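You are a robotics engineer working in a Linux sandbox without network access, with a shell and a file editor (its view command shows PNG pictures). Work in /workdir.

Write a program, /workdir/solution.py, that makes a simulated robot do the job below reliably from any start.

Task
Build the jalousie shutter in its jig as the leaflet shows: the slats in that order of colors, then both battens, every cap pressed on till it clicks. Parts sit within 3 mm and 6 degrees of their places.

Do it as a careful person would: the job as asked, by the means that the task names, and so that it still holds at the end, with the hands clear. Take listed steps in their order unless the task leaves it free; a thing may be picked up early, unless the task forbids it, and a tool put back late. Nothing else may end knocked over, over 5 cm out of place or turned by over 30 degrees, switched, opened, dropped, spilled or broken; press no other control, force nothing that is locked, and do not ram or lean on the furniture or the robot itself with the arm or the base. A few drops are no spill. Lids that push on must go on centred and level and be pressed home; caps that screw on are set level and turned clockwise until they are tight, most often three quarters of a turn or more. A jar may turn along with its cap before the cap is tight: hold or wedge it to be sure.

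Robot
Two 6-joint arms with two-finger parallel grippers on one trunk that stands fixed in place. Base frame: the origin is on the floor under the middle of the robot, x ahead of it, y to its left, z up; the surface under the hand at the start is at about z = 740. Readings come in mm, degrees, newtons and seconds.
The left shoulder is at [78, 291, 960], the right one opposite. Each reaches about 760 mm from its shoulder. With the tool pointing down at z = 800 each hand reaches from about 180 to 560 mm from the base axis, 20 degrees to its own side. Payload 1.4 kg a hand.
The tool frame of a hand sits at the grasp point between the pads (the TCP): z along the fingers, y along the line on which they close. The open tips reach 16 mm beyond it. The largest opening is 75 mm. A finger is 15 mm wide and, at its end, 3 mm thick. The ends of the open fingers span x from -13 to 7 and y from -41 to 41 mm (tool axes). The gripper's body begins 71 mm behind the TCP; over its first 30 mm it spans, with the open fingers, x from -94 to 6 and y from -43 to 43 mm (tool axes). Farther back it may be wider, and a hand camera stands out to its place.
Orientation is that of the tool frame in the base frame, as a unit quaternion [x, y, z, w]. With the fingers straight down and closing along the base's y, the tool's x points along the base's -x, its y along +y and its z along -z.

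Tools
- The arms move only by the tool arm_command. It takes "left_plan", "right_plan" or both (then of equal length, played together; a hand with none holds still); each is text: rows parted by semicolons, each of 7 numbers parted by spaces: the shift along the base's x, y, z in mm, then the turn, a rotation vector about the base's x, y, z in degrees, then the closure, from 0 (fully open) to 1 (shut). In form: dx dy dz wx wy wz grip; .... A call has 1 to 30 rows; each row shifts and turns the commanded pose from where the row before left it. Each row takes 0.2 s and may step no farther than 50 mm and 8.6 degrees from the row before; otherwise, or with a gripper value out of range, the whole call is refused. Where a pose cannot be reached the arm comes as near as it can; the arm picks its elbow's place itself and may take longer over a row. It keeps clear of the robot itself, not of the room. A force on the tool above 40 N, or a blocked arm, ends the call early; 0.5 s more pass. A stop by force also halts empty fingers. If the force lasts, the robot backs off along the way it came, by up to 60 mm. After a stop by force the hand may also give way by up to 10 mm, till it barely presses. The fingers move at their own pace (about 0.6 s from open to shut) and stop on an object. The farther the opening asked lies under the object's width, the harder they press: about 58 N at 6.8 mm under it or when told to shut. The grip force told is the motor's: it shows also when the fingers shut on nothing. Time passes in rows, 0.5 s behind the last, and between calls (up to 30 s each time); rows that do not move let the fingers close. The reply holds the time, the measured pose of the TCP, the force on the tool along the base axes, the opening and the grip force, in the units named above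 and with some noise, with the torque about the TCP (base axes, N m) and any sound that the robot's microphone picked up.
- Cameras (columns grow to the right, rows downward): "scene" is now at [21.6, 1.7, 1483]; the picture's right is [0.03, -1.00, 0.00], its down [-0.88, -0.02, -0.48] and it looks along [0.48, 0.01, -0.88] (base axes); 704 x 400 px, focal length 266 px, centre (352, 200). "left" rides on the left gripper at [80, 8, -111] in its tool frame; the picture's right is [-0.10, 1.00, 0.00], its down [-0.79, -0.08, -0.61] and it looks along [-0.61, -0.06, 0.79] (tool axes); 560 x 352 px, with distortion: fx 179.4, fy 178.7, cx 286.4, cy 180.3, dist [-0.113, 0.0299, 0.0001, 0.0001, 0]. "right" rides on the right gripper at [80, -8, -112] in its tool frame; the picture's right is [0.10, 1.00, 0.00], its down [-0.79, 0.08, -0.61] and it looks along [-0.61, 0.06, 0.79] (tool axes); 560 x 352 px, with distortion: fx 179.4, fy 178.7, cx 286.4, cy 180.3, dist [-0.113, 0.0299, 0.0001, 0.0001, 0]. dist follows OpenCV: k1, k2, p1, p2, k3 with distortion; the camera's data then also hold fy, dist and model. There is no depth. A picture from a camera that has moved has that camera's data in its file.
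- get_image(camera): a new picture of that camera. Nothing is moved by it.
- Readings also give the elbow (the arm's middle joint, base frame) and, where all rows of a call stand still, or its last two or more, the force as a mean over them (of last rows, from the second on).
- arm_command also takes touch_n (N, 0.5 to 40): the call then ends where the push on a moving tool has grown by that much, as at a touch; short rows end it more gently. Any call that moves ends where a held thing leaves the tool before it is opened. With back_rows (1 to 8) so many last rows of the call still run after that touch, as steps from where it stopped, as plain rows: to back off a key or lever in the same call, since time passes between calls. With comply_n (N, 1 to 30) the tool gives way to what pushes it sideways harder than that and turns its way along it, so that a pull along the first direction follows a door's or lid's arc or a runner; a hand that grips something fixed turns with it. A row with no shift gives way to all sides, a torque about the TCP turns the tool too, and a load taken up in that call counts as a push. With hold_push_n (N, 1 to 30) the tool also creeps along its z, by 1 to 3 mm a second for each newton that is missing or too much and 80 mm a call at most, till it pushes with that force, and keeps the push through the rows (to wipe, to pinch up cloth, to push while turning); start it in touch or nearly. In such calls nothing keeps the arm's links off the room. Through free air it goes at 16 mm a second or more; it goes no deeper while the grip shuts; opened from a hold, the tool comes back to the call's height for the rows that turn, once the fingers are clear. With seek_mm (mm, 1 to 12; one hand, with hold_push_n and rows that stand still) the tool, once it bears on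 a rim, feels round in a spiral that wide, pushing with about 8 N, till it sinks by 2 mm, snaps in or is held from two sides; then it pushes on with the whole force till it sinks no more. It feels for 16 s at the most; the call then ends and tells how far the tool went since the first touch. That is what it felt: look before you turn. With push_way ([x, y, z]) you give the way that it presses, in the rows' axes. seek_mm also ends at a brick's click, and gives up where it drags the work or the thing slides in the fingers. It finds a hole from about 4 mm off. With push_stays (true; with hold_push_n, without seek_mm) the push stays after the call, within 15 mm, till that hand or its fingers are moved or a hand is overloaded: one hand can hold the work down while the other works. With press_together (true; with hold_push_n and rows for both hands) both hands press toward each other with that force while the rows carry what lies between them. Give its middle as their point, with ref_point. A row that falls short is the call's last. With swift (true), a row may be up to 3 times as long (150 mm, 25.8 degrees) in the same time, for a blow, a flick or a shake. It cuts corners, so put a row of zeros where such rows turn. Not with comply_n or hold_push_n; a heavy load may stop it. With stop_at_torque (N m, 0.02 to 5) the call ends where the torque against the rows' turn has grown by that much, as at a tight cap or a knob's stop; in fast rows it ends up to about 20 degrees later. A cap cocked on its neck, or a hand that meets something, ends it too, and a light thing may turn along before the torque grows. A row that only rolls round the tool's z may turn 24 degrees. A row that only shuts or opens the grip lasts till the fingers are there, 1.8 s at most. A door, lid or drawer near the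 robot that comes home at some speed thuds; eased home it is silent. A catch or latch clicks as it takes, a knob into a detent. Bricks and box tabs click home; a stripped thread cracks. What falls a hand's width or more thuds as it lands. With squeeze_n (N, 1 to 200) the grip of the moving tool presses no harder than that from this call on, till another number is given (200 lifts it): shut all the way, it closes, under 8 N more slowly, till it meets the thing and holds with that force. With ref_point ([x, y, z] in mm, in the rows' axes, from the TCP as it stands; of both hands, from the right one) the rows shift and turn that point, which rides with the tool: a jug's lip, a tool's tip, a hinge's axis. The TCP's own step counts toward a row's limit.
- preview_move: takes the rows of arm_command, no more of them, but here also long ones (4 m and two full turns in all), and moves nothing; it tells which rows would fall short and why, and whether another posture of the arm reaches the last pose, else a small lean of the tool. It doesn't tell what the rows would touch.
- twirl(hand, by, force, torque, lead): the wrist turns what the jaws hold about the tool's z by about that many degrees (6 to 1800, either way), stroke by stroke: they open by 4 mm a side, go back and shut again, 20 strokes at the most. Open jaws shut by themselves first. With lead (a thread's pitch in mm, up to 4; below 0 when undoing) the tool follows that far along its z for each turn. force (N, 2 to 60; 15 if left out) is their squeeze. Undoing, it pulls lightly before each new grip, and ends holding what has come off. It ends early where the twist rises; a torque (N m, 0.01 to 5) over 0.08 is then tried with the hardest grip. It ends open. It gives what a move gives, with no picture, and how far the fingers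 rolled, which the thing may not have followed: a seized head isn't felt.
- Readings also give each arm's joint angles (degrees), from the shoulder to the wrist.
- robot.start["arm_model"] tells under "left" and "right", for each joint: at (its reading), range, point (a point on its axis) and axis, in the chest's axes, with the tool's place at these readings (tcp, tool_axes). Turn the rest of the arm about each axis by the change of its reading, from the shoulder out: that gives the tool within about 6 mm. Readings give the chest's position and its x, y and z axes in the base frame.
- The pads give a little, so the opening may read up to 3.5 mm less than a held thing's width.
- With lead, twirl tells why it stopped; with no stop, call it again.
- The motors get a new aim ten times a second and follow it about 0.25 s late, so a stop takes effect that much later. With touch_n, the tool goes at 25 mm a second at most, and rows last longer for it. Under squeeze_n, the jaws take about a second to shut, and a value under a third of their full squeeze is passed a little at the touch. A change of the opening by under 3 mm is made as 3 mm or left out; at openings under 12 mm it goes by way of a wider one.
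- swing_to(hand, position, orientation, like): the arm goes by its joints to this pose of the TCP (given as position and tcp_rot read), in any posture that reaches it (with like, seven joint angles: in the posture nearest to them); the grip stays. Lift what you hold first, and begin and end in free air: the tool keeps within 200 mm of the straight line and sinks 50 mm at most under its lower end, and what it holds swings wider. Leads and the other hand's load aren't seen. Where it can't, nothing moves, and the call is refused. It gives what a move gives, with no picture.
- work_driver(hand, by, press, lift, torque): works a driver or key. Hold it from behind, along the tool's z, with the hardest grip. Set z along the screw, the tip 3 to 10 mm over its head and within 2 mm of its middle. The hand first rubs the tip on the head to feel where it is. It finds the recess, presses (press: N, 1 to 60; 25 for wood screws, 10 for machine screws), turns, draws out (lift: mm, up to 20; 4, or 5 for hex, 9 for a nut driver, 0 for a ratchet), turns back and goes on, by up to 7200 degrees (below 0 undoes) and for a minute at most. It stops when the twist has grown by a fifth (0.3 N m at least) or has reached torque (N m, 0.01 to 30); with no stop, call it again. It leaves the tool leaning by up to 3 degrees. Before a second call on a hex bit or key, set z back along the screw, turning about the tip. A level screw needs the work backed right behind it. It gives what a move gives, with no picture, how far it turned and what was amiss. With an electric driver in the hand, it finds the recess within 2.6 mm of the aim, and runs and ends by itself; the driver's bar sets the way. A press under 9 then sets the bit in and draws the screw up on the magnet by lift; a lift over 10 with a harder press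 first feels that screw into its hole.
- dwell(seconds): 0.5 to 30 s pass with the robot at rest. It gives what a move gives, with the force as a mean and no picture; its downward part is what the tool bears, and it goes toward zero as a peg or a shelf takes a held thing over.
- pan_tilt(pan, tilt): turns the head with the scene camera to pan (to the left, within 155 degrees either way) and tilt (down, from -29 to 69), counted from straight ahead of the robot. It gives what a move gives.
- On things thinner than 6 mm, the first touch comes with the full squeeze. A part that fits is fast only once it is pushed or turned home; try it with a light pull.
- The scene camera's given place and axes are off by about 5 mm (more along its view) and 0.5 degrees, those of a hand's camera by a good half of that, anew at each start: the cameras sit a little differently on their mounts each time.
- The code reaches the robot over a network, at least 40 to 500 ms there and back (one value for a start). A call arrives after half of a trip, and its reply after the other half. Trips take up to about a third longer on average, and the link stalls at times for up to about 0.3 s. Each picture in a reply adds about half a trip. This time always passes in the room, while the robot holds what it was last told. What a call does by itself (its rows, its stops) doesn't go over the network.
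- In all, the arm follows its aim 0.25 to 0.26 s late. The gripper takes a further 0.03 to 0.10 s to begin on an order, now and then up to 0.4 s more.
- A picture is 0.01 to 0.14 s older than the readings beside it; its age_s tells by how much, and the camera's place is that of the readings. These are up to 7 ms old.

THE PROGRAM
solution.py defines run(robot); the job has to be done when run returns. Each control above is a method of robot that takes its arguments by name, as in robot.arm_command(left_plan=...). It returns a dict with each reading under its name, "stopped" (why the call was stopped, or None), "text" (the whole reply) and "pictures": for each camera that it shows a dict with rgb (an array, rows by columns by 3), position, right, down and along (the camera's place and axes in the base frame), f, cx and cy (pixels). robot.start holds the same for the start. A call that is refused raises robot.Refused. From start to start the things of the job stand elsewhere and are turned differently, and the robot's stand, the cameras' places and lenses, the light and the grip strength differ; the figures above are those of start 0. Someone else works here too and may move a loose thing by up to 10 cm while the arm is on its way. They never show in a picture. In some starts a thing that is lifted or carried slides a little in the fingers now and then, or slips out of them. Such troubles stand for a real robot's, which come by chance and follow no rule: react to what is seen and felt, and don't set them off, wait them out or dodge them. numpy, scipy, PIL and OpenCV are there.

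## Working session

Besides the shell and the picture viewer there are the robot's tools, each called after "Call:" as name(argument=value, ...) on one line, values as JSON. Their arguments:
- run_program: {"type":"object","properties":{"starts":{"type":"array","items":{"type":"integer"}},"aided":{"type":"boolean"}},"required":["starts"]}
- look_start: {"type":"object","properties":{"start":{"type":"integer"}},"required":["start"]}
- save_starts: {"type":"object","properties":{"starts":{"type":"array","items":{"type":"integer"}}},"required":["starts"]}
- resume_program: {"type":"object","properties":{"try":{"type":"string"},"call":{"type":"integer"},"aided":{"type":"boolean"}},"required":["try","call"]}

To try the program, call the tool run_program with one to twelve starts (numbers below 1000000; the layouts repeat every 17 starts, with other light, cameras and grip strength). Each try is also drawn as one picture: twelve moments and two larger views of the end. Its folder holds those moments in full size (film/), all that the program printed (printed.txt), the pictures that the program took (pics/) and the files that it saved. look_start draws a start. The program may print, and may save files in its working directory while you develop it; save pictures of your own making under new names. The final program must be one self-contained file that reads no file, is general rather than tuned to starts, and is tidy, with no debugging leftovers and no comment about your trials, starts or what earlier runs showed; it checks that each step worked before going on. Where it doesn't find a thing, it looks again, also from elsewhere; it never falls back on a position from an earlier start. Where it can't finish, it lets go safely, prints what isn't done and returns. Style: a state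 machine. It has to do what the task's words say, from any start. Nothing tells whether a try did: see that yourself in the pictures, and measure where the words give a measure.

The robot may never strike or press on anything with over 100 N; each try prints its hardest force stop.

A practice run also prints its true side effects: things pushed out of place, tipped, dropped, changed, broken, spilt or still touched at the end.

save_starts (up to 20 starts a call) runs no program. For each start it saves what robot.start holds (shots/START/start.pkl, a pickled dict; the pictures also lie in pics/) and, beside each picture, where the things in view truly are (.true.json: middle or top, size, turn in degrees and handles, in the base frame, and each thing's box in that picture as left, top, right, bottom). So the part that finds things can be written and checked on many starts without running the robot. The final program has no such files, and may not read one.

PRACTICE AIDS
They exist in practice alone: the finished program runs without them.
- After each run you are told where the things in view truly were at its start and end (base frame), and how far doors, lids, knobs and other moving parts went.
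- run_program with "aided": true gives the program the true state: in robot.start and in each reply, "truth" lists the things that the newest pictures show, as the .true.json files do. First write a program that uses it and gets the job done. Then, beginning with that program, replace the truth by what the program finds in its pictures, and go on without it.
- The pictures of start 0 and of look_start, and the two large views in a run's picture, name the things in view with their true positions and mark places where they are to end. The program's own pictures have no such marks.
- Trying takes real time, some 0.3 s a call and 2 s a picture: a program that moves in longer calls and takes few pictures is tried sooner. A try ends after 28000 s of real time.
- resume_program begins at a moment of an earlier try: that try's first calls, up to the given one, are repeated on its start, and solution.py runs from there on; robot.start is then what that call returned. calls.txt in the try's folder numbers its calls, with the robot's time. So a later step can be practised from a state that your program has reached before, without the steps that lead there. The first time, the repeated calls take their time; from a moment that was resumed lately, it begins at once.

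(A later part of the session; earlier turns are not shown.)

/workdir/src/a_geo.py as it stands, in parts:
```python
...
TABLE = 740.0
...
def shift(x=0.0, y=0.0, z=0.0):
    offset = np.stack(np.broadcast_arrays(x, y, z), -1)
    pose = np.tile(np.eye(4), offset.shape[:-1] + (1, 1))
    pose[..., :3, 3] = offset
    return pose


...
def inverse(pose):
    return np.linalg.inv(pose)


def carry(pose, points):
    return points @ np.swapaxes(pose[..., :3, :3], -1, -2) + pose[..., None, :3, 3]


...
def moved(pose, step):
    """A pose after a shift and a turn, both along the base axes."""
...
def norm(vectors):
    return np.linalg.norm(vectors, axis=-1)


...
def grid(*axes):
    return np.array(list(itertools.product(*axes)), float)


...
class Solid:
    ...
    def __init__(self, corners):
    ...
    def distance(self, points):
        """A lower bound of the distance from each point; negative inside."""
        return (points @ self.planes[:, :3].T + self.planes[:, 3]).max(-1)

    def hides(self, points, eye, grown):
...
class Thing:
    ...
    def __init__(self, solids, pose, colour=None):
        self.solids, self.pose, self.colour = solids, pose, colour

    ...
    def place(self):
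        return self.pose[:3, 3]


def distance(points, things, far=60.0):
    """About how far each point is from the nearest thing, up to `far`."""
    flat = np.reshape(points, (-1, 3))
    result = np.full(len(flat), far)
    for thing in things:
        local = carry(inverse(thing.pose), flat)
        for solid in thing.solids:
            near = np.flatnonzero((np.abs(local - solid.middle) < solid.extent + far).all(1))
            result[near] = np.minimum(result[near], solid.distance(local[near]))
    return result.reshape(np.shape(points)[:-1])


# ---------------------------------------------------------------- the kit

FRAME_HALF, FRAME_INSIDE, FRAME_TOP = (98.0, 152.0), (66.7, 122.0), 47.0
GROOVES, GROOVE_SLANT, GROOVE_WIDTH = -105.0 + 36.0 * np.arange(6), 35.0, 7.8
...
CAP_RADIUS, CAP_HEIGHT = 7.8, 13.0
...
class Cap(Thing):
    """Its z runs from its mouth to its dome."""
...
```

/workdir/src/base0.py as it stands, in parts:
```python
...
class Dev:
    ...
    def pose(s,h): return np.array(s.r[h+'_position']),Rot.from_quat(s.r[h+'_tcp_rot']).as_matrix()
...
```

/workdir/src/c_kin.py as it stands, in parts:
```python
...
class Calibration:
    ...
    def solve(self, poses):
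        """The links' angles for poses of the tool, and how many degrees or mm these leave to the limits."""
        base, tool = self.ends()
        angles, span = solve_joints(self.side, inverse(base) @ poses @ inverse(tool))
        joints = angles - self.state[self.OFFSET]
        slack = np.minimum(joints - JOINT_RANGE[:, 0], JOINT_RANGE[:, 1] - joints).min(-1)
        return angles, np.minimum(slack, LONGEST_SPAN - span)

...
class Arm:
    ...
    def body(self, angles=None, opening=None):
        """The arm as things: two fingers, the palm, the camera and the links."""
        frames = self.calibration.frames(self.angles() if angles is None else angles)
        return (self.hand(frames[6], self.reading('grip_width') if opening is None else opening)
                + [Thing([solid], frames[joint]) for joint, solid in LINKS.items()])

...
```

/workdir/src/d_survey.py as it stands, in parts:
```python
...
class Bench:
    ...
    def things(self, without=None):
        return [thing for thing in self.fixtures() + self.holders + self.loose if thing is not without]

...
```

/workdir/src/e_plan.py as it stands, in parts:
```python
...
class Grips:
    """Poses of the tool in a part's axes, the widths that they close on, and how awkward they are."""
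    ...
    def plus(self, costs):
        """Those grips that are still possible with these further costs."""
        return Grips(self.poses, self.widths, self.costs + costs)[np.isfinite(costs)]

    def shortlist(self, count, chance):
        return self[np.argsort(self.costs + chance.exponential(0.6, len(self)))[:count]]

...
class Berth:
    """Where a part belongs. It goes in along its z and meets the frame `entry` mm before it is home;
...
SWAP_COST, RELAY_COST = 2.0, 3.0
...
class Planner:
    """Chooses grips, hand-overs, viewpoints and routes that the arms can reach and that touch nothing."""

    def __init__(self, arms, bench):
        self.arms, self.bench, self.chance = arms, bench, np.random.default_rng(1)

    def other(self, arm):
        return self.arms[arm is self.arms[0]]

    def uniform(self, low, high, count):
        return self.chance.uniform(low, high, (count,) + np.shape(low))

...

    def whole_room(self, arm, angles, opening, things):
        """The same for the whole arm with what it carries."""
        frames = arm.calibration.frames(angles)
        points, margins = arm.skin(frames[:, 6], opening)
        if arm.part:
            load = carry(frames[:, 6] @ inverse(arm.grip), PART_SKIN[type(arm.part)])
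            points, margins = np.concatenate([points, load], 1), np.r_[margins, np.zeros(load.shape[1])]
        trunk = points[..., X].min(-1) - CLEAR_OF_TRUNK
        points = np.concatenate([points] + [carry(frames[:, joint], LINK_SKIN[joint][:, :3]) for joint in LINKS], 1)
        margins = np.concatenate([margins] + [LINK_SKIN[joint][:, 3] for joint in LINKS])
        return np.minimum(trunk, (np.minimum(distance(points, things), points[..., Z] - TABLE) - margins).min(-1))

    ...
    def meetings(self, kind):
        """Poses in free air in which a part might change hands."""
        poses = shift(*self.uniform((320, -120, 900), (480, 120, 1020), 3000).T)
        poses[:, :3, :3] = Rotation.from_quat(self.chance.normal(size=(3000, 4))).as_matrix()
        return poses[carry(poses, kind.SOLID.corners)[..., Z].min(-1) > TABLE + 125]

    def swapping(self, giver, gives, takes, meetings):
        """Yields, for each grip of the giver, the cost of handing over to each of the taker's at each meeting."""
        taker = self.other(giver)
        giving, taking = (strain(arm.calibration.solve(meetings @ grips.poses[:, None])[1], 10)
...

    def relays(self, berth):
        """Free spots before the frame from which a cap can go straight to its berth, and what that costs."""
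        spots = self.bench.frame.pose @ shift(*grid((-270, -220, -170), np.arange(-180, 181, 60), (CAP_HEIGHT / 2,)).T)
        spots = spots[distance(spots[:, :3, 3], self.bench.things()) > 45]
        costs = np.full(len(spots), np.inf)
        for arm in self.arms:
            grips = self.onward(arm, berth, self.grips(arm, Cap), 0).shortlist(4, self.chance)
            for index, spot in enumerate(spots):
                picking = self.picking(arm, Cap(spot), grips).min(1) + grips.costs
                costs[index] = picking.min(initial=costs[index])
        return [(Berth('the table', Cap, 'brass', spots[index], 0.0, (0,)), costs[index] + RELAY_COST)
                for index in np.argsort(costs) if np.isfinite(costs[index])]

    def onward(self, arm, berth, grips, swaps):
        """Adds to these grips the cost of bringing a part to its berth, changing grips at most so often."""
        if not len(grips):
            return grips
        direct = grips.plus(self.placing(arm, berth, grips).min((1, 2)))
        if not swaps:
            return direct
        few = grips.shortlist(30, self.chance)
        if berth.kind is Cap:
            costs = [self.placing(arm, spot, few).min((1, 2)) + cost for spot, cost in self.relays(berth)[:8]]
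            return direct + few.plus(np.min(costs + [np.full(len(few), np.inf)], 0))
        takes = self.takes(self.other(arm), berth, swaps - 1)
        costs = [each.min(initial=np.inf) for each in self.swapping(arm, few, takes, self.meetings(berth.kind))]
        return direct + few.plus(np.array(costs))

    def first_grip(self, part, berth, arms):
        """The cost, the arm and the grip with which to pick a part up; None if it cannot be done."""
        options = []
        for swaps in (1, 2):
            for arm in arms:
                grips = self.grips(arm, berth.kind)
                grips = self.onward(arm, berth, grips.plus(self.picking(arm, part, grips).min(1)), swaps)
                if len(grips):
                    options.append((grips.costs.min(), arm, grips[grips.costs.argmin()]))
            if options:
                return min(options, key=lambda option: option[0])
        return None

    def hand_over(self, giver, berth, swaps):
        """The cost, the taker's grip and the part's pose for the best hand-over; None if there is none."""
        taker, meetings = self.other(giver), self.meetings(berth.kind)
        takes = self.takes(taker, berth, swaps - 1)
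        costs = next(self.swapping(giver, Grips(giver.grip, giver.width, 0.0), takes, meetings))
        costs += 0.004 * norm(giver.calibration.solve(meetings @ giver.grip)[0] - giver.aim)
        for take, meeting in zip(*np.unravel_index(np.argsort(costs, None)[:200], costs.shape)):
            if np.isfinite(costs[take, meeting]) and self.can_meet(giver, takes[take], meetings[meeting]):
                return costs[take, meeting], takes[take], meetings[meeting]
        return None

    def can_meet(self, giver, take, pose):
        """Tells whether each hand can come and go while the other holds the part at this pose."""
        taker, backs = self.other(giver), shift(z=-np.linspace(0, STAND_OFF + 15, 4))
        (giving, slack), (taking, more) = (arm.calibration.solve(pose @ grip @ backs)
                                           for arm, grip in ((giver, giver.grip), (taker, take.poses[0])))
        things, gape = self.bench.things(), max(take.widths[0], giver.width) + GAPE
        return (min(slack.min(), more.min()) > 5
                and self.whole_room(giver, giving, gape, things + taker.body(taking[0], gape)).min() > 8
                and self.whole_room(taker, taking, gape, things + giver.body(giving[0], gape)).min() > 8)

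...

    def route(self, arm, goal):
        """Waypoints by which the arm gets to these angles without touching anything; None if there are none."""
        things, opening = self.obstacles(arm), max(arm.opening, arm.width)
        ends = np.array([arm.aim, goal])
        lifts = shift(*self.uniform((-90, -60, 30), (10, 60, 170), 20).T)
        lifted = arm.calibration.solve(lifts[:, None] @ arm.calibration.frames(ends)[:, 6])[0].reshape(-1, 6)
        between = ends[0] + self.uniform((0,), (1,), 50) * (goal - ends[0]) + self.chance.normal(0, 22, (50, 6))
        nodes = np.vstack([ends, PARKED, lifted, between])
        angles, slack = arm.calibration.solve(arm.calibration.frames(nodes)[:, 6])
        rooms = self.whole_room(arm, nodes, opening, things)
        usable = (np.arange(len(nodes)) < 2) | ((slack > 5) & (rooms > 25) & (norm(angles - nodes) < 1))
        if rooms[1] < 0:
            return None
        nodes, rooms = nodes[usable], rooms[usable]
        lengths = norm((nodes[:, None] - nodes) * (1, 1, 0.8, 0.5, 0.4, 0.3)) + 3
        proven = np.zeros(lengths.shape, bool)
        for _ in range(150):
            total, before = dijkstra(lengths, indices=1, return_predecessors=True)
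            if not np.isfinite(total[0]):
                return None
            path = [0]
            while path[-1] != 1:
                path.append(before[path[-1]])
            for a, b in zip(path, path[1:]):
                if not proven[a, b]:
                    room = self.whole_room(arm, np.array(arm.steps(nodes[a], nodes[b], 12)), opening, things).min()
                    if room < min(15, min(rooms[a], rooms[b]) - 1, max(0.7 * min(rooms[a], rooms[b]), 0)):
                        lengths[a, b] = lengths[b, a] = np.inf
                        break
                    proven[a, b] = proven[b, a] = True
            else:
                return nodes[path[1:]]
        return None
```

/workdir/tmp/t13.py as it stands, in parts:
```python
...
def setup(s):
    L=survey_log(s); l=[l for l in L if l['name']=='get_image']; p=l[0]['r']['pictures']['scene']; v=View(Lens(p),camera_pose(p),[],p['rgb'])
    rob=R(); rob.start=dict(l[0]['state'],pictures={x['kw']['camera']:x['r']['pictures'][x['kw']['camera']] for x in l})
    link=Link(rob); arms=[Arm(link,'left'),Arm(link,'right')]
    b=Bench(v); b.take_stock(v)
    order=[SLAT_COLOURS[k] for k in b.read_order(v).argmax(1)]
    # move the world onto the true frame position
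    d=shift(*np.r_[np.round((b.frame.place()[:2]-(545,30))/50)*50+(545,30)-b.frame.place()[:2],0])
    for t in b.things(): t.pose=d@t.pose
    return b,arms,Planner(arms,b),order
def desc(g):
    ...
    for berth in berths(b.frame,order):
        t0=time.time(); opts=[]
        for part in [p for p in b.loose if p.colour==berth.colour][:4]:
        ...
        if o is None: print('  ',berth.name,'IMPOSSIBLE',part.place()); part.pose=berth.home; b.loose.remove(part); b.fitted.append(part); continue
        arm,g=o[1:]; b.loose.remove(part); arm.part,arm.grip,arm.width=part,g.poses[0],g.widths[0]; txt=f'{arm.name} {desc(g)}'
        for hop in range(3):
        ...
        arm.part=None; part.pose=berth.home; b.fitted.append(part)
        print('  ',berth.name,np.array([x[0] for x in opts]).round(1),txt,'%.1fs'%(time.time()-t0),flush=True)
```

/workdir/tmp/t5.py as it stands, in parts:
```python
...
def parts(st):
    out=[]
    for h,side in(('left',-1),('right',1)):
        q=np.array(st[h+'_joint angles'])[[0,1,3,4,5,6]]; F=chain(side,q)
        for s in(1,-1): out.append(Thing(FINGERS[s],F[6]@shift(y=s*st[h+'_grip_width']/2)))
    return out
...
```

```bash
cd /workdir && cat runs/006_start0/calls.txt | head -20; python3 - <<'E'
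import pickle
L=pickle.load(open('runs/006_start0/log.pkl','rb'))
for l in L[:3]+[l for l in L if l['name']=='get_image'][:1]:
    r=l['r']; print(l['name'],list(r.keys())); print(r['text'][:1500]); print(r.get('truth'))
print([ (l['r']['stopped'],l['r']['text'][:300]) for l in L if l['r'].get('stopped')][:4])
E
cat solution.py | tail -30
```

```text
1 2.7 s arm_command
2 4.8 s arm_command
3 6.0 s dwell
4 7.3 s dwell
5 8.5 s dwell
6 9.8 s dwell
7 11.0 s dwell
8 12.2 s dwell
9 13.5 s dwell
10 14.8 s dwell
11 15.7 s arm_command
12 16.6 s arm_command
13 17.6 s arm_command
14 18.6 s arm_command
15 19.5 s arm_command
16 20.4 s arm_command
17 21.4 s arm_command
18 22.3 s arm_command
19 23.7 s arm_command
20 25.7 s arm_command
arm_command ['stopped', 'text', 't', 'left_position', 'left_tcp_rot', 'left_force', 'left_ft_torque', 'left_grip_width', 'left_grip_force', 'left_joint angles', 'left_elbow', 'right_position', 'right_tcp_rot', 'right_force', 'right_ft_torque', 'right_grip_width', 'right_grip_force', 'right_joint angles', 'right_elbow', "left joints allow a turn about the tool's z of", 'chest position', 'chest axes', 'head pan, tilt', 'truth', 'pictures']
t: 2.7
left_position: [295.5, 449.6, 951.5]
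left_tcp_rot: [-0.012, 1.0, 0.001, -0.004]
left_force: [1.6, 0.7, 2.6]
left_ft_torque: [0.04, 0.11, 0.04]
left_grip_width: 75.0
left_grip_force: 0.1
left_joint angles: [-28.2, 10.6, 0.0, 99.5, 70.3, 90.3, -26.7]
left_elbow: [120.0, 332.0, 1219.0]
right_position: [274.8, -437.4, 973.0]
right_tcp_rot: [0.004, 1.0, -0.003, -0.004]
right_force: [0.5, -0.7, -0.6]
right_ft_torque: [0.04, -0.03, -0.01]
right_grip_width: 75.0
right_grip_force: 0.1
right_joint angles: [-27.7, 4.8, 0.0, 101.3, 74.1, 90.6, -27.2]
right_elbow: [97.1, -320.1, 1223.0]
left joints allow a turn about the tool's z of: [90.0, -150.0]
chest position: [-0.0, 0.1, 960.1]
chest axes: [[1.0, 0.0, 0.0], [0.0, 1.0, 0.0], [0.0, 0.0, 1.0]]
head pan, tilt: [1.5, 61.4]
[{'name': 'blue slat', 'centre': [510.0, 336.0, 771.0], 'size': [7.0, 150.0, 46.0], 'yaw': -79.0, 'tilt': 0, 'foot_top_z': [748.0, 794.0]}, {'name': 'yellow slat', 'centre': [481.0, 493.0, 771.0], 'size': [7.0, 150.0, 46.0], 'yaw': -79.0, 'tilt': 0, 'foot_top_z': [748.0, 794.0]}, {'name': 'red slat', 'centre': [503.0, 375.0, 771.0], 'size': [7.0, 150.0, 46.0], 'yaw': -79.0, 'tilt': 0, 'foot_top_z': [748.0, 794.0]}, {'name': 'yellow slat', 'centre': [518.0, 297.0, 771.0], 'size': [7.0, 150.0, 46.0], 'yaw': -79.0, 'tilt': 0, 'foot_top_z': [748.0, 794.0]}, {'name': 'blue slat', 'centre': [488.0, 454.0, 771.0], 'size': [7.0, 150.0, 46.0], 'yaw': -79.0, 'tilt': 0, 'foot_top_z': [748.0, 794.0]}, {'name': 'red slat', 'centre': [495.0, 415.0, 771.0], 'size': [7.0, 150.0, 46.0], 'yaw': -79.0, 'tilt': 0, 'foot_top_z': [748.0, 794.0]}, {'name': 'green batten', 'centre': [579.0, -150.0, 744.0], 'size': [304.0, 31.0, 9.0], 'yaw': -6.0, 'tilt': 0, 'foot_top_z': [740.0, 749.0]}, {'name': 'green batten', 'centre': [600.0, -235.0, 744.0], 'size': [304.0, 31.0, 9.0], 'yaw':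 0.0, 'tilt': 0, 'foot_top_z': [740.0, 749.0]}, {'name': 'brass dome cap', 'centre': [488.0, -429.0, 747.0], 'size': [16.0, 16.0, 14.0], 'yaw': -158.0, 'tilt': 0, 'foot_top_z': [740.0, 754.0]}, {'name': 'brass dome cap', 'centre': [440.0, -284.0, 747.0], 'size': [16.0, 16.0, 14.0], 'yaw': 88.0, 'tilt': 0, 'foot_top_z': [740.0, 754.0]}, {'name': 'brass dome cap', 'centre': [265.0, -111.0, 747.0], 'size': [16.0, 16.0, 14.0], 'yaw': -110.0, 'tilt': 0, 'foot_top_z': [740.0, 754.0]}, {'name': 'brass dome cap', 'centre': [533.0, -291.0, 747.0], 'size': [16.0, 16.0, 14.0], 'yaw': -156.0, 'tilt': 0, 'foot_top_z': [740.0, 754.0]}, {'name': 'slat holder', 'centre': [499.0, 395.0, 751.0], 'size': [236.0, 90.0, 22.0], 'yaw': -79.0, 'tilt': 0, 'foot_top_z': [740.0, 762.0]}]
arm_command ['stopped', 'text', 't', 'left_position', 'left_tcp_rot', 'left_force', 'left_ft_torque', 'left_grip_width', 'left_grip_force', 'left_joint angles', 'left_elbow', 'right_position', 'right_tcp_rot', 'right_force', 'right_ft_torque', 'right_grip_width', 'right_grip_force', 'right_joint angles', 'right_elbow', "right joints allow a turn about the tool's z of", 'chest position', 'chest axes', 'head pan, tilt', 'truth', 'pictures']
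t: 4.8
left_position: [296.5, 451.2, 950.9]
left_tcp_rot: [-0.004, 1.0, 0.001, -0.001]
left_force: [1.5, 1.0, 1.6]
left_ft_torque: [0.01, 0.11, 0.06]
left_grip_width: 75.0
left_grip_force: 0.0
left_joint angles: [-28.3, 10.6, 0.0, 99.6, 69.9, 90.2, -27.8]
left_elbow: [120.0, 332.0, 1219.0]
right_position: [393.1, -332.0, 851.3]
right_tcp_rot: [-0.009, 0.987, -0.004, 0.159]
right_force: [-1.0, -0.3, 2.2]
right_ft_torque: [-0.09, 0.12, 0.05]
right_grip_width: 0.0
right_grip_force: 44.1
right_joint angles: [-5.4, 13.4, 0.0, 119.8, 28.6, 88.7, -6.2]
right_elbow: [140.8, -308.1, 1216.9]
right joints allow a turn about the tool's z of: [130.0, -120.0]
chest position: [-0.0, 0.1, 960.1]
chest axes: [[1.0, 0.0, 0.0], [0.0, 1.0, 0.0], [0.0, 0.0, 1.0]]
head pan, tilt: [1.5, 61.4]
[{'name': 'blue slat', 'centre': [510.0, 336.0, 771.0], 'size': [7.0, 150.0, 46.0], 'yaw': -79.0, 'tilt': 0, 'foot_top_z': [748.0, 794.0]}, {'name': 'yellow slat', 'centre': [481.0, 493.0, 771.0], 'size': [7.0, 150.0, 46.0], 'yaw': -79.0, 'tilt': 0, 'foot_top_z': [748.0, 794.0]}, {'name': 'red slat', 'centre': [503.0, 375.0, 771.0], 'size': [7.0, 150.0, 46.0], 'yaw': -79.0, 'tilt': 0, 'foot_top_z': [748.0, 794.0]}, {'name': 'yellow slat', 'centre': [518.0, 297.0, 771.0], 'size': [7.0, 150.0, 46.0], 'yaw': -79.0, 'tilt': 0, 'foot_top_z': [748.0, 794.0]}, {'name': 'blue slat', 'centre': [488.0, 454.0, 771.0], 'size': [7.0, 150.0, 46.0], 'yaw': -79.0, 'tilt': 0, 'foot_top_z': [748.0, 794.0]}, {'name': 'red slat', 'centre': [495.0, 415.0, 771.0], 'size': [7.0, 150.0, 46.0], 'yaw': -79.0, 'tilt': 0, 'foot_top_z': [748.0, 794.0]}, {'name': 'green batten', 'centre': [579.0, -150.0, 744.0], 'size': [304.0, 31.0, 9.0], 'yaw': -6.0, 'tilt': 0, 'foot_top_z': [740.0, 749.0]}, {'name': 'green batten', 'centre': [600.0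, -235.0, 744.0], 'size': [304.0, 31.0, 9.0], 'yaw': 0.0, 'tilt': 0, 'foot_top_z': [740.0, 749.0]}, {'name': 'brass dome cap', 'centre': [488.0, -429.0, 747.0], 'size': [16.0, 16.0, 14.0], 'yaw': -158.0, 'tilt': 0, 'foot_top_z': [740.0, 754.0]}, {'name': 'brass dome cap', 'centre': [440.0, -284.0, 747.0], 'size': [16.0, 16.0, 14.0], 'yaw': 88.0, 'tilt': 0, 'foot_top_z': [740.0, 754.0]}, {'name': 'brass dome cap', 'centre': [265.0, -111.0, 747.0], 'size': [16.0, 16.0, 14.0], 'yaw': -110.0, 'tilt': 0, 'foot_top_z': [740.0, 754.0]}, {'name': 'brass dome cap', 'centre': [533.0, -291.0, 747.0], 'size': [16.0, 16.0, 14.0], 'yaw': -156.0, 'tilt': 0, 'foot_top_z': [740.0, 754.0]}, {'name': 'slat holder', 'centre': [499.0, 395.0, 751.0], 'size': [236.0, 90.0, 22.0], 'yaw': -79.0, 'tilt': 0, 'foot_top_z': [740.0, 762.0]}, {'name': 'yellow fork post', 'centre': [600.0, -725.0, 835.0], 'size': [16.0, 26.0, 166.0], 'yaw': -90.0, 'tilt': 0, 'foot_top_z': [752.0, 918.0]}, {'name': 'shutter frame', 'centre': [545.0, 80.0, 773.0], 'size': [304.0, 196.0, 65.0], 'yaw': -90.0, 'tilt': 0, 'foot_top_z': [740.0, 805.0]}]
dwell ['stopped', 'text', 't', 'left_position', 'left_tcp_rot', 'left_force', 'left_mean force', 'left_ft_torque', 'left_grip_width', 'left_grip_force', 'left_joint angles', 'left_elbow', 'right_position', 'right_tcp_rot', 'right_force', 'right_mean force', 'right_ft_torque', 'right_grip_width', 'right_grip_force', 'right_joint angles', 'right_elbow', 'chest position', 'chest axes', 'head pan, tilt', 'truth', 'pictures']
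t: 6.0
left_position: [296.4, 451.2, 950.9]
left_tcp_rot: [-0.004, 1.0, 0.001, -0.001]
left_force: [1.2, 0.2, 2.4]
left_mean force: [1.1, 0.49, 1.86]
left_ft_torque: [0.04, 0.06, 0.06]
left_grip_width: 75.0
left_grip_force: 0.0
left_joint angles: [-28.3, 10.6, 0.0, 99.6, 69.9, 90.2, -27.8]
left_elbow: [120.0, 332.0, 1219.0]
right_position: [399.0, -331.1, 851.5]
right_tcp_rot: [-0.004, 0.985, -0.004, 0.171]
right_force: [-1.2, -0.6, 2.6]
right_mean force: [-1.2, -0.03, 2.54]
right_ft_torque: [-0.06, 0.11, 0.04]
right_grip_width: 0.0
right_grip_force: 44.3
right_joint angles: [-5.2, 13.4, 0.0, 119.8, 27.1, 88.6, -5.5]
right_elbow: [141.0, -306.9, 1217.1]
chest position: [-0.0, 0.1, 960.1]
chest axes: [[1.0, 0.0, 0.0], [0.0, 1.0, 0.0], [0.0, 0.0, 1.0]]
head pan, tilt: [1.5, 61.4]
[{'name': 'blue slat', 'centre': [510.0, 336.0, 771.0], 'size': [7.0, 150.0, 46.0], 'yaw': -79.0, 'tilt': 0, 'foot_top_z': [748.0, 794.0]}, {'name': 'yellow slat', 'centre': [481.0, 493.0, 771.0], 'size': [7.0, 150.0, 46.0], 'yaw': -79.0, 'tilt': 0, 'foot_top_z': [748.0, 794.0]}, {'name': 'red slat', 'centre': [503.0, 375.0, 771.0], 'size': [7.0, 150.0, 46.0], 'yaw': -79.0, 'tilt': 0, 'foot_top_z': [748.0, 794.0]}, {'name': 'yellow slat', 'centre': [518.0, 297.0, 771.0], 'size': [7.0, 150.0, 46.0], 'yaw': -79.0, 'tilt': 0, 'foot_top_z': [748.0, 794.0]}, {'name': 'blue slat', 'centre': [488.0, 454.0, 771.0], 'size': [7.0, 150.0, 46.0], 'yaw': -79.0, 'tilt': 0, 'foot_top_z': [748.0, 794.0]}, {'name': 'red slat', 'centre': [495.0, 415.0, 771.0], 'size': [7.0, 150.0, 46.0], 'yaw': -79.0, 'tilt': 0, 'foot_top_z': [748.0, 794.0]}, {'name': 'green batten', 'centre': [579.0, -150.0, 744.0], 'size': [304.0, 31.0, 9.0], 'yaw': -6.0, 'tilt': 0, 'foot_top_z': [740.0, 749.0]}, {'name': 'green batten', 'centre':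 [600.0, -235.0, 744.0], 'size': [304.0, 31.0, 9.0], 'yaw': 0.0, 'tilt': 0, 'foot_top_z': [740.0, 749.0]}, {'name': 'brass dome cap', 'centre': [488.0, -429.0, 747.0], 'size': [16.0, 16.0, 14.0], 'yaw': -158.0, 'tilt': 0, 'foot_top_z': [740.0, 754.0]}, {'name': 'brass dome cap', 'centre': [440.0, -284.0, 747.0], 'size': [16.0, 16.0, 14.0], 'yaw': 88.0, 'tilt': 0, 'foot_top_z': [740.0, 754.0]}, {'name': 'brass dome cap', 'centre': [265.0, -111.0, 747.0], 'size': [16.0, 16.0, 14.0], 'yaw': -110.0, 'tilt': 0, 'foot_top_z': [740.0, 754.0]}, {'name': 'brass dome cap', 'centre': [533.0, -291.0, 747.0], 'size': [16.0, 16.0, 14.0], 'yaw': -156.0, 'tilt': 0, 'foot_top_z': [740.0, 754.0]}, {'name': 'slat holder', 'centre': [499.0, 395.0, 751.0], 'size': [236.0, 90.0, 22.0], 'yaw': -79.0, 'tilt': 0, 'foot_top_z': [740.0, 762.0]}, {'name': 'yellow fork post', 'centre': [600.0, -725.0, 835.0], 'size': [16.0, 26.0, 166.0], 'yaw': -90.0, 'tilt': 0, 'foot_top_z': [752.0, 918.0]}, {'name': 'shutter frame', 'centre': [545.0, 80.0, 773.0], 'size': [304.0, 196.0, 65.0], 'yaw': -90.0, 'tilt': 0, 'foot_top_z': [740.0, 805.0]}]
get_image ['stopped', 'text', 'taken', 'truth', 'pictures']
taken
[{'name': 'blue slat', 'centre': [510.0, 336.0, 771.0], 'size': [7.0, 150.0, 46.0], 'yaw': -79.0, 'tilt': 0, 'foot_top_z': [748.0, 794.0]}, {'name': 'yellow slat', 'centre': [481.0, 493.0, 771.0], 'size': [7.0, 150.0, 46.0], 'yaw': -79.0, 'tilt': 0, 'foot_top_z': [748.0, 794.0]}, {'name': 'red slat', 'centre': [503.0, 375.0, 771.0], 'size': [7.0, 150.0, 46.0], 'yaw': -79.0, 'tilt': 0, 'foot_top_z': [748.0, 794.0]}, {'name': 'yellow slat', 'centre': [518.0, 297.0, 771.0], 'size': [7.0, 150.0, 46.0], 'yaw': -79.0, 'tilt': 0, 'foot_top_z': [748.0, 794.0]}, {'name': 'blue slat', 'centre': [488.0, 454.0, 771.0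], 'size': [7.0, 150.0, 46.0], 'yaw': -79.0, 'tilt': 0, 'foot_top_z': [748.0, 794.0]}, {'name': 'red slat', 'centre': [495.0, 415.0, 771.0], 'size': [7.0, 150.0, 46.0], 'yaw': -79.0, 'tilt': 0, 'foot_top_z': [748.0, 794.0]}, {'name': 'green batten', 'centre': [579.0, -150.0, 744.0], 'size': [304.0, 31.0, 9.0], 'yaw': -6.0, 'tilt': 0, 'foot_top_z': [740.0, 749.0]}, {'name': 'green batten', 'centre': [600.0, -235.0, 744.0], 'size': [304.0, 31.0, 9.0], 'yaw': 0.0, 'tilt': 0, 'foot_top_z': [740.0, 749.0]}, {'name': 'brass dome cap', 'centre': [488.0, -429.0, 747.0], 'size': [16.0, 16.0, 14.0], 'yaw': -158.0, 'tilt': 0, 'foot_top_z': [740.0, 754.0]}, {'name': 'brass dome cap', 'centre': [440.0, -284.0, 747.0], 'size': [16.0, 16.0, 14.0], 'yaw': 88.0, 'tilt': 0, 'foot_top_z': [740.0, 754.0]}, {'name': 'brass dome cap', 'centre': [265.0, -111.0, 747.0], 'size': [16.0, 16.0, 14.0], 'yaw': -110.0, 'tilt': 0, 'foot_top_z': [740.0, 754.0]}, {'name': 'shutter frame', 'centre': [545.0, 80.0, 773.0], 'size': [304.0, 196.0, 65.0], 'yaw': -90.0, 'tilt': 0, 'foot_top_z': [740.0, 805.0]}, {'name': 'slat holder', 'centre': [499.0, 395.0, 751.0], 'size': [236.0, 90.0, 22.0], 'yaw': -79.0, 'tilt': 0, 'foot_top_z': [740.0, 762.0]}, {'name': 'leaflet', 'centre': [782.0, 135.0, 873.0], 'size': [420.0, 193.0, 265.0], 'yaw': -85.0, 'tilt': 0, 'foot_top_z': [740.0, 1005.0]}]
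[('stopped in row 1 (right hand): the force on the tool passed its limit at 43 N (the readings are from after the stop); the commanded pose is now the measured one', 't: 37.2\nleft_position: [296.2, 451.0, 950.5]\nleft_tcp_rot: [-0.004, 1.0, 0.001, -0.002]\nleft_force: [-0.4, -0.4, -0.2]\nleft_ft_torque: [-0.02, 0.02, 0.01]\nleft_grip_width: 75.0\nleft_grip_force: 0.0\nleft_joint angles: [-28.3, 10.6, 0.0, 99.7, 69.9, 90.2, -27.8]\nleft_elbow: [120.9, 333.0, 1219.0]\nrigh'), ("stopped in row 13 (right hand): the force on the tool changed by as much as was asked; the commanded pose now lies on the row's line, as far along as the tool got", 't: 44.1\nleft_position: [296.1, 451.1, 950.5]\nleft_tcp_rot: [-0.004, 1.0, 0.001, -0.002]\nleft_force: [0.5, -0.2, 0.8]\nleft_ft_torque: [0.01, 0.02, 0.01]\nleft_grip_width: 75.0\nleft_grip_force: 0.0\nleft_joint angles: [-28.3, 10.6, 0.0, 99.7, 69.9, 90.2, -27.8]\nleft_elbow: [119.9, 333.1, 1219.0]\nright_p'), ('stopped in row 1 (right hand): the force on the tool passed its limit at 40 N (the readings are from after the stop); the commanded pose is now the measured one', 't: 69.3\nleft_position: [296.1, 451.1, 950.5]\nleft_tcp_rot: [-0.004, 1.0, 0.001, -0.002]\nleft_force: [-0.1, -0.4, 0.3]\nleft_ft_torque: [0.03, 0.0, 0.04]\nleft_grip_width: 75.0\nleft_grip_force: 0.1\nleft_joint angles: [-28.3, 10.6, 0.0, 99.7, 69.9, 90.2, -27.8]\nleft_elbow: [119.9, 333.0, 1219.2]\nright_p'), ("stopped in row 3 (right hand): the force on the tool changed by as much as was asked; the commanded pose now lies on the row's line, as far along as the tool got", 't: 73.7\nleft_position: [296.1, 451.1, 950.5]\nleft_tcp_rot: [-0.004, 1.0, 0.001, -0.002]\nleft_force: [0.3, 0.5, 0.4]\nleft_ft_torque: [-0.01, 0.01, -0.02]\nleft_grip_width: 75.0\nleft_grip_force: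 0.0\nleft_joint angles: [-28.3, 10.6, 0.0, 99.7, 69.9, 90.2, -27.8]\nleft_elbow: [120.1, 331.9, 1219.1]\nright_')]
                rows.append(' '.join('%.4f'%v for v in [*(p-p0),*np.degrees(lg(R@R0.T)),s.g[h]])); p0,R0=p,R
            s.cmd[h]=(p0,R0)
            r=s.call('arm_command',tag,**{h+'_plan':';'.join(rows)},**kw)
            ex=[l for l in r['text'].split('\n') if 'reach' in l or 'sound' in l]
            if r['stopped'] or ex: print('  !!',r['stopped'],ex)
        return r
    def joint(s,h,q1,g=None,tag='',n=1):
        q0,_=ik(h,*s.cmd[h])
        while True:
            P=[fk(h,q0+(q1-q0)*i/n) for i in range(n+1)]
            if all(np.linalg.norm(a[0]-b[0])<35 and np.linalg.norm(lg(a[1]@b[1].T))<np.radians(7.5) for a,b in zip(P,P[1:])): break
            n+=1
        return s.play(h,P[1:],g,tag)
    def go(s,h,p,R,g=None,tag=''):
        if not ok(h,p,R): print('unreachable',h,p,ik(h,p,R)); return None
        return s.joint(h,ik(h,p,R)[0],g,tag)
    def line(s,h,p,R,g=None,step=30,tag='',**kw):
        p0,R0=s.cmd[h]; p=np.array(p,float); w=lg(R@R0.T)
        n=int(max(1,np.ceil(np.linalg.norm(p-p0)/step),np.ceil(np.degrees(np.linalg.norm(w))/7)))
        return s.play(h,[(p0+(p-p0)*i/n,rv(w*i/n)@R0) for i in range(1,n+1)],g,tag,**kw)
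    def pic(s,c,tag=''): return s.call('get_image',tag,camera=c)['pictures'][c]
    def save(s): pickle.dump(s.log,open('log.pkl','wb'))
def tool(yaw=0,lean=0,side=0): return rz(yaw)@rx(side)@ry(-lean)@DOWN
def run(robot):
    d=Dev(robot)
    print({h:(d.q(h),d.pose(h)[0]) for h in('left','right')})
    for h in('left','right'): d.joint(h,np.array([-45,5,100,60,90,0.]))
    d.call('pan_tilt',pan=0,tilt=52)
    d.pic('scene'); d.pic('left'); d.pic('right')
    d.save()
```

```bash
cd /workdir && python3 - <<'E'
s=open('src/a_geo.py').read()
old=s[s.index("def distance(points, things, far=60.0):"):s.index("# ---------------------------------------------------------------- the kit")]
new='''def distance(points, things, far=60.0):
    """About how far each point is from the nearest thing, up to `far`."""
    flat = np.reshape(points, (-1, 3))
    columns, result = np.ascontiguousarray(flat.T, np.float32), np.full(len(flat), far)
    low, high = columns.min(1, initial=np.inf), columns.max(1, initial=-np.inf)
    for thing in things:
        for solid in thing.solids:
            middle, reach = carry(thing.pose, solid.middle[None])[0], np.abs(thing.pose[:3, :3]) @ solid.extent + far
            if (middle - reach < high).all() and (middle + reach > low).all():
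                near = np.flatnonzero((np.abs(columns - middle[:, None].astype(np.float32)) < reach[:, None]).all(0))
                result[near] = np.minimum(result[near], solid.distance(carry(inverse(thing.pose), flat[near])))
    return result.reshape(np.shape(points)[:-1])


'''
s=s.replace(old,new)
s=s.replace("""        return (points @ self.planes[:, :3].T + self.planes[:, 3]).max(-1)
""","""        heights = self.planes[:, :3] @ np.reshape(points, (-1, 3)).T + self.planes[:, 3:]
        return heights.max(0).reshape(np.shape(points)[:-1])
""")
open('src/a_geo.py','w').write(s)

s=open('src/e_plan.py').read()
s=s.replace('''    def whole_room(self, arm, angles, opening, things):
        """The same for the whole arm with what it carries."""''','''    def whole_room(self, arm, angles, opening, things, laden=True):
        """The same for the whole arm with what it carries."""''')
s=s.replace("        if arm.part:\n            load","        if laden and arm.part:\n            load")
s=s.replace("things + taker.body(taking[0], gape)).min() > 8","things + taker.body(taking[0], gape), False).min() > 8")
s=s.replace('''        self.arms, self.bench, self.chance = arms, bench, np.random.default_rng(1)
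''','''        self.arms, self.bench, self.chance, self.spots = arms, bench, chance, {}
''').replace("def __init__(self, arms, bench):","def __init__(self, arms, bench, chance):")
old=s[s.index("    def relays(self, berth):"):s.index("    def onward(")]
new='''    def relays(self, berth):
        """Free spots before the frame from which a cap can go straight to its berth, and what that costs."""
        if berth not in self.spots:
            spots = self.bench.frame.pose @ shift(*grid((-260, -190), np.arange(-180, 181, 90), (CAP_HEIGHT / 2,)).T)
            spots = spots[distance(spots[:, :3, 3], self.bench.things()) > 45]
            costs = np.full(len(spots), np.inf)
            for arm in self.arms:
                grips = self.onward(arm, berth, self.grips(arm, Cap), 0).shortlist(3, self.chance)
                for index, spot in enumerate(spots):
                    picking = self.picking(arm, Cap(spot), grips).min(1) + grips.costs
                    costs[index] = picking.min(initial=costs[index])
            self.spots[berth] = [(Berth('the table', Cap, 'brass', spots[index], 0.0, (0,)), costs[index] + RELAY_COST)
                                 for index in np.argsort(costs) if np.isfinite(costs[index])]
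        return self.spots[berth]

'''
s=s.replace(old,new)
s=s.replace("""        few = grips.shortlist(30, self.chance)
""","""        few = grips.shortlist(5 if berth.kind is Cap else 30, self.chance)
""")
old=s[s.index("    def first_grip("):s.index("    def hand_over(")]
new='''    def first_grip(self, parts, berth, arms):
        """The part to pick up for a berth, the arm and the grip; None if it cannot be done."""
        picks, options = [], []
        for part, arm in itertools.product(parts, arms):
            grips = self.grips(arm, berth.kind)
            picks.append((part, arm, grips.plus(self.picking(arm, part, grips).min(1))))
        for swaps, good_enough in enumerate((5.5, 1e3, 1e3)):
            for part, arm, grips in picks:
                grips = self.onward(arm, berth, grips, swaps)
                if len(grips):
                    options.append((grips.costs.min(), part, arm, grips[grips.costs.argmin()]))
            options.sort(key=lambda option: option[0])
            if options and options[0][0] < good_enough:
                return options[0][1:]
        return None

'''
s=s.replace(old,new)
old=s[s.index("    def hand_over("):s.index("    def can_meet(")]
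new='''    def hand_over(self, giver, berth, swaps):
        """The cost, the taker's grip and the part's pose for the best hand-over; None if there is none."""
        takes, meetings, best = self.takes(self.other(giver), berth, swaps - 1), self.meetings(berth.kind), None
        for _ in range(3):
            costs = next(self.swapping(giver, Grips(giver.grip, giver.width, 0.0), takes, meetings))
            costs += 0.004 * norm(giver.calibration.solve(meetings @ giver.grip)[0] - giver.aim)
            ranked = list(zip(*np.unravel_index(np.argsort(costs, None)[:min(np.isfinite(costs).sum(), 60)], costs.shape)))
            best = next(((costs[take, meeting], takes[take], meetings[meeting]) for take, meeting in ranked
                         if self.can_meet(giver, takes[take], meetings[meeting])), best)
            if ranked:
                near = meetings[[meeting for _, meeting in ranked[:12]]].repeat(100, 0)
                meetings = self.in_free_air(berth.kind, moved(near, self.chance.normal(0, (25,) * 3 + (10,) * 3, (len(near), 6))))
        return best

'''
s=s.replace(old,new)
s=s.replace('''        poses = shift(*self.uniform((320, -120, 900), (480, 120, 1020), 3000).T)
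        poses[:, :3, :3] = Rotation.from_quat(self.chance.normal(size=(3000, 4))).as_matrix()
        return poses[carry(poses, kind.SOLID.corners)[..., Z].min(-1) > TABLE + 125]
''','''        poses = shift(*self.uniform((320, -120, 900), (480, 120, 1020), 3000).T)
        poses[:, :3, :3] = Rotation.from_quat(self.chance.normal(size=(3000, 4))).as_matrix()
        return self.in_free_air(kind, poses)

    def in_free_air(self, kind, poses):
        return poses[carry(poses, kind.SOLID.corners)[..., Z].min(-1) > TABLE + 125]
''')
s=s.replace("def route(self, arm, goal):","def route(self, arm, goal, wanted):")
s=s.replace("(rooms > 25)","(rooms > wanted + 5)").replace("if room < min(15, ","if room < min(wanted, ")
open('src/e_plan.py','w').write(s)
E
cd tmp && python3 - <<'E'
s=open('t13.py').read()
s=s.replace("Planner(arms,b)","Planner(arms,b,np.random.default_rng(1))")
old=s[s.index("        t0=time.time(); opts=[]"):s.index("        arm,g=o[1:]")]
new='''        t0=time.time(); parts=[p for p in b.loose if p.colour==berth.colour][:4]; pl.spots={}
        o=pl.first_grip(parts,berth,arms); part=o[0] if o else parts[0]
        if o is None: print('  ',berth.name,'IMPOSSIBLE',[p.place().round() for p in parts]); part.pose=berth.home; b.loose.remove(part); b.fitted.append(part); continue
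'''
s=s.replace(old,new).replace("np.array([x[0] for x in opts]).round(1)","g.costs.round(1)")
open('t13.py','w').write(s)
E
export OMP_NUM_THREADS=1 OPENBLAS_NUM_THREADS=1; time python3 t13.py 0 9
```

```text
95 90 [58, 58, 34] {'Slat': 192, 'Batten': 924, 'Cap': 24}
== 0 [545.  80. 740.] rbyryb SSSSSSBBCCCC
   slat 1 [6.6] left pad [24.  0. 13.] z [ 0.42  0.   -0.91] w 7 -> (6.0) right pad [-12.  -0. -14.] z [0.57 0.   0.82] w 7 | place 1.6 rel 4 2.2s
   slat 2 [4.3] left pad [ 0.  0. 14.] z [ 0.82  0.   -0.57] w 7 | place 2.6 rel 17 0.6s
   slat 3 [3.3] left pad [12.  0. 14.] z [ 0.77  0.   -0.64] w 7 | place 2.0 rel 8 0.5s
   slat 4 [2.7] left pad [ 0.  0. 14.] z [ 0.71  0.   -0.71] w 7 | place 1.6 rel 4 0.5s
   slat 5 [2.3] left pad [-12.   0.  14.] z [ 0.57  0.   -0.82] w 7 | place 1.5 rel 4 0.5s
   slat 6 [1.9] left pad [-12.   0.  13.] z [ 0.5   0.   -0.87] w 7 | place 1.2 rel 4 0.4s
   the far batten [7.8] right pad [-36.   0.   3.] z [ 0.53  0.   -0.85] w 31 -> (7.3) left pad [54.  0.  0.] z [-0.74 -0.17 -0.65] w 32 | place 1.9 rel 2 3.3s
   the near batten [1.9] right pad [-18.   0.   3.] z [ 0.53  0.   -0.85] w 31 | place 1.3 rel 5 1.4s
   cap 1 [2.7] right pad [0. 0. 2.] z [ 0.68  0.   -0.74] w 16 | place 1.3 rel 0 0.3s
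   cap 2 [2.1] left pad [0. 0. 2.] z [ 0.54  0.   -0.84] w 16 | place 1.2 rel 0 0.1s
   cap 3 [1.7] right pad [0. 0. 2.] z [ 0.38  0.   -0.92] w 16 | place 1.1 rel 0 0.2s
   cap 4 [2.9] right pad [0. 0. 2.] z [ 0.68  0.   -0.74] w 16 | place 1.4 rel 0 0.0s
== 9 [645. -20. 740.] rbyryb SSSSSSBBCCCC
   slat 1 [6.8] left pad [24.  0. 13.] z [ 0.42  0.   -0.91] w 7 -> (6.0) right pad [-12.  -0. -14.] z [0.57 0.   0.82] w 7 | place 1.6 rel 4 1.9s
   slat 2 [6.] left pad [24.  0. 13.] z [ 0.5   0.   -0.87] w 7 -> (5.3) right pad [-12.  -0. -13.] z [0.5  0.   0.87] w 7 | place 1.0 rel 4 2.0s
   slat 3 [6.4] left pad [24.  0. 13.] z [ 0.26  0.   -0.97] w 7 -> (5.6) right pad [-24.  -0. -13.] z [0.5  0.   0.87] w 7 | place 1.0 rel 4 1.9s
   slat 4 [6.2] left pad [24.  0. 13.] z [ 0.42  0.   -0.91] w 7 -> (5.8) right pad [-24.  -0. -13.] z [0.5  0.   0.87] w 7 | place 1.1 rel 4 1.2s
   slat 5 [6.6] left pad [12.  0. 13.] z [ 0.5   0.   -0.87] w 7 -> (5.8) right pad [-24.  -0. -13.] z [0.5  0.   0.87] w 7 | place 1.3 rel 4 1.2s
   slat 6 [5.] left pad [-36.   0.  14.] z [ 0.82  0.   -0.57] w 7 | place 2.7 rel 17 0.5s
   the far batten IMPOSSIBLE [array([ 696., -294.,  744.]), array([456., -52., 744.])]
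   the near batten [2.9] right pad [-18.   0.   3.] z [ 0.74  0.   -0.67] w 31 | place 1.6 rel 5 0.6s
   cap 1 [4.2] right pad [0. 0. 2.] z [ 0.79  0.   -0.61] w 16 | place 1.9 rel 0 0.1s
   cap 2 IMPOSSIBLE [array([ 626., -209.,  746.]), array([ 491., -269.,  746.]), array([ 755., -379.,  746.])]
   cap 3 [1.7] right pad [0. 0. 2.] z [ 0.38  0.   -0.92] w 16 | place 1.2 rel 0 0.1s
   cap 4 [5.1] right pad [0. 0. 2.] z [ 0.79  0.   -0.61] w 16 | place 1.1 rel 0 0.0s
real	0m26.566s
user	0m24.878s
sys	0m1.489s
```

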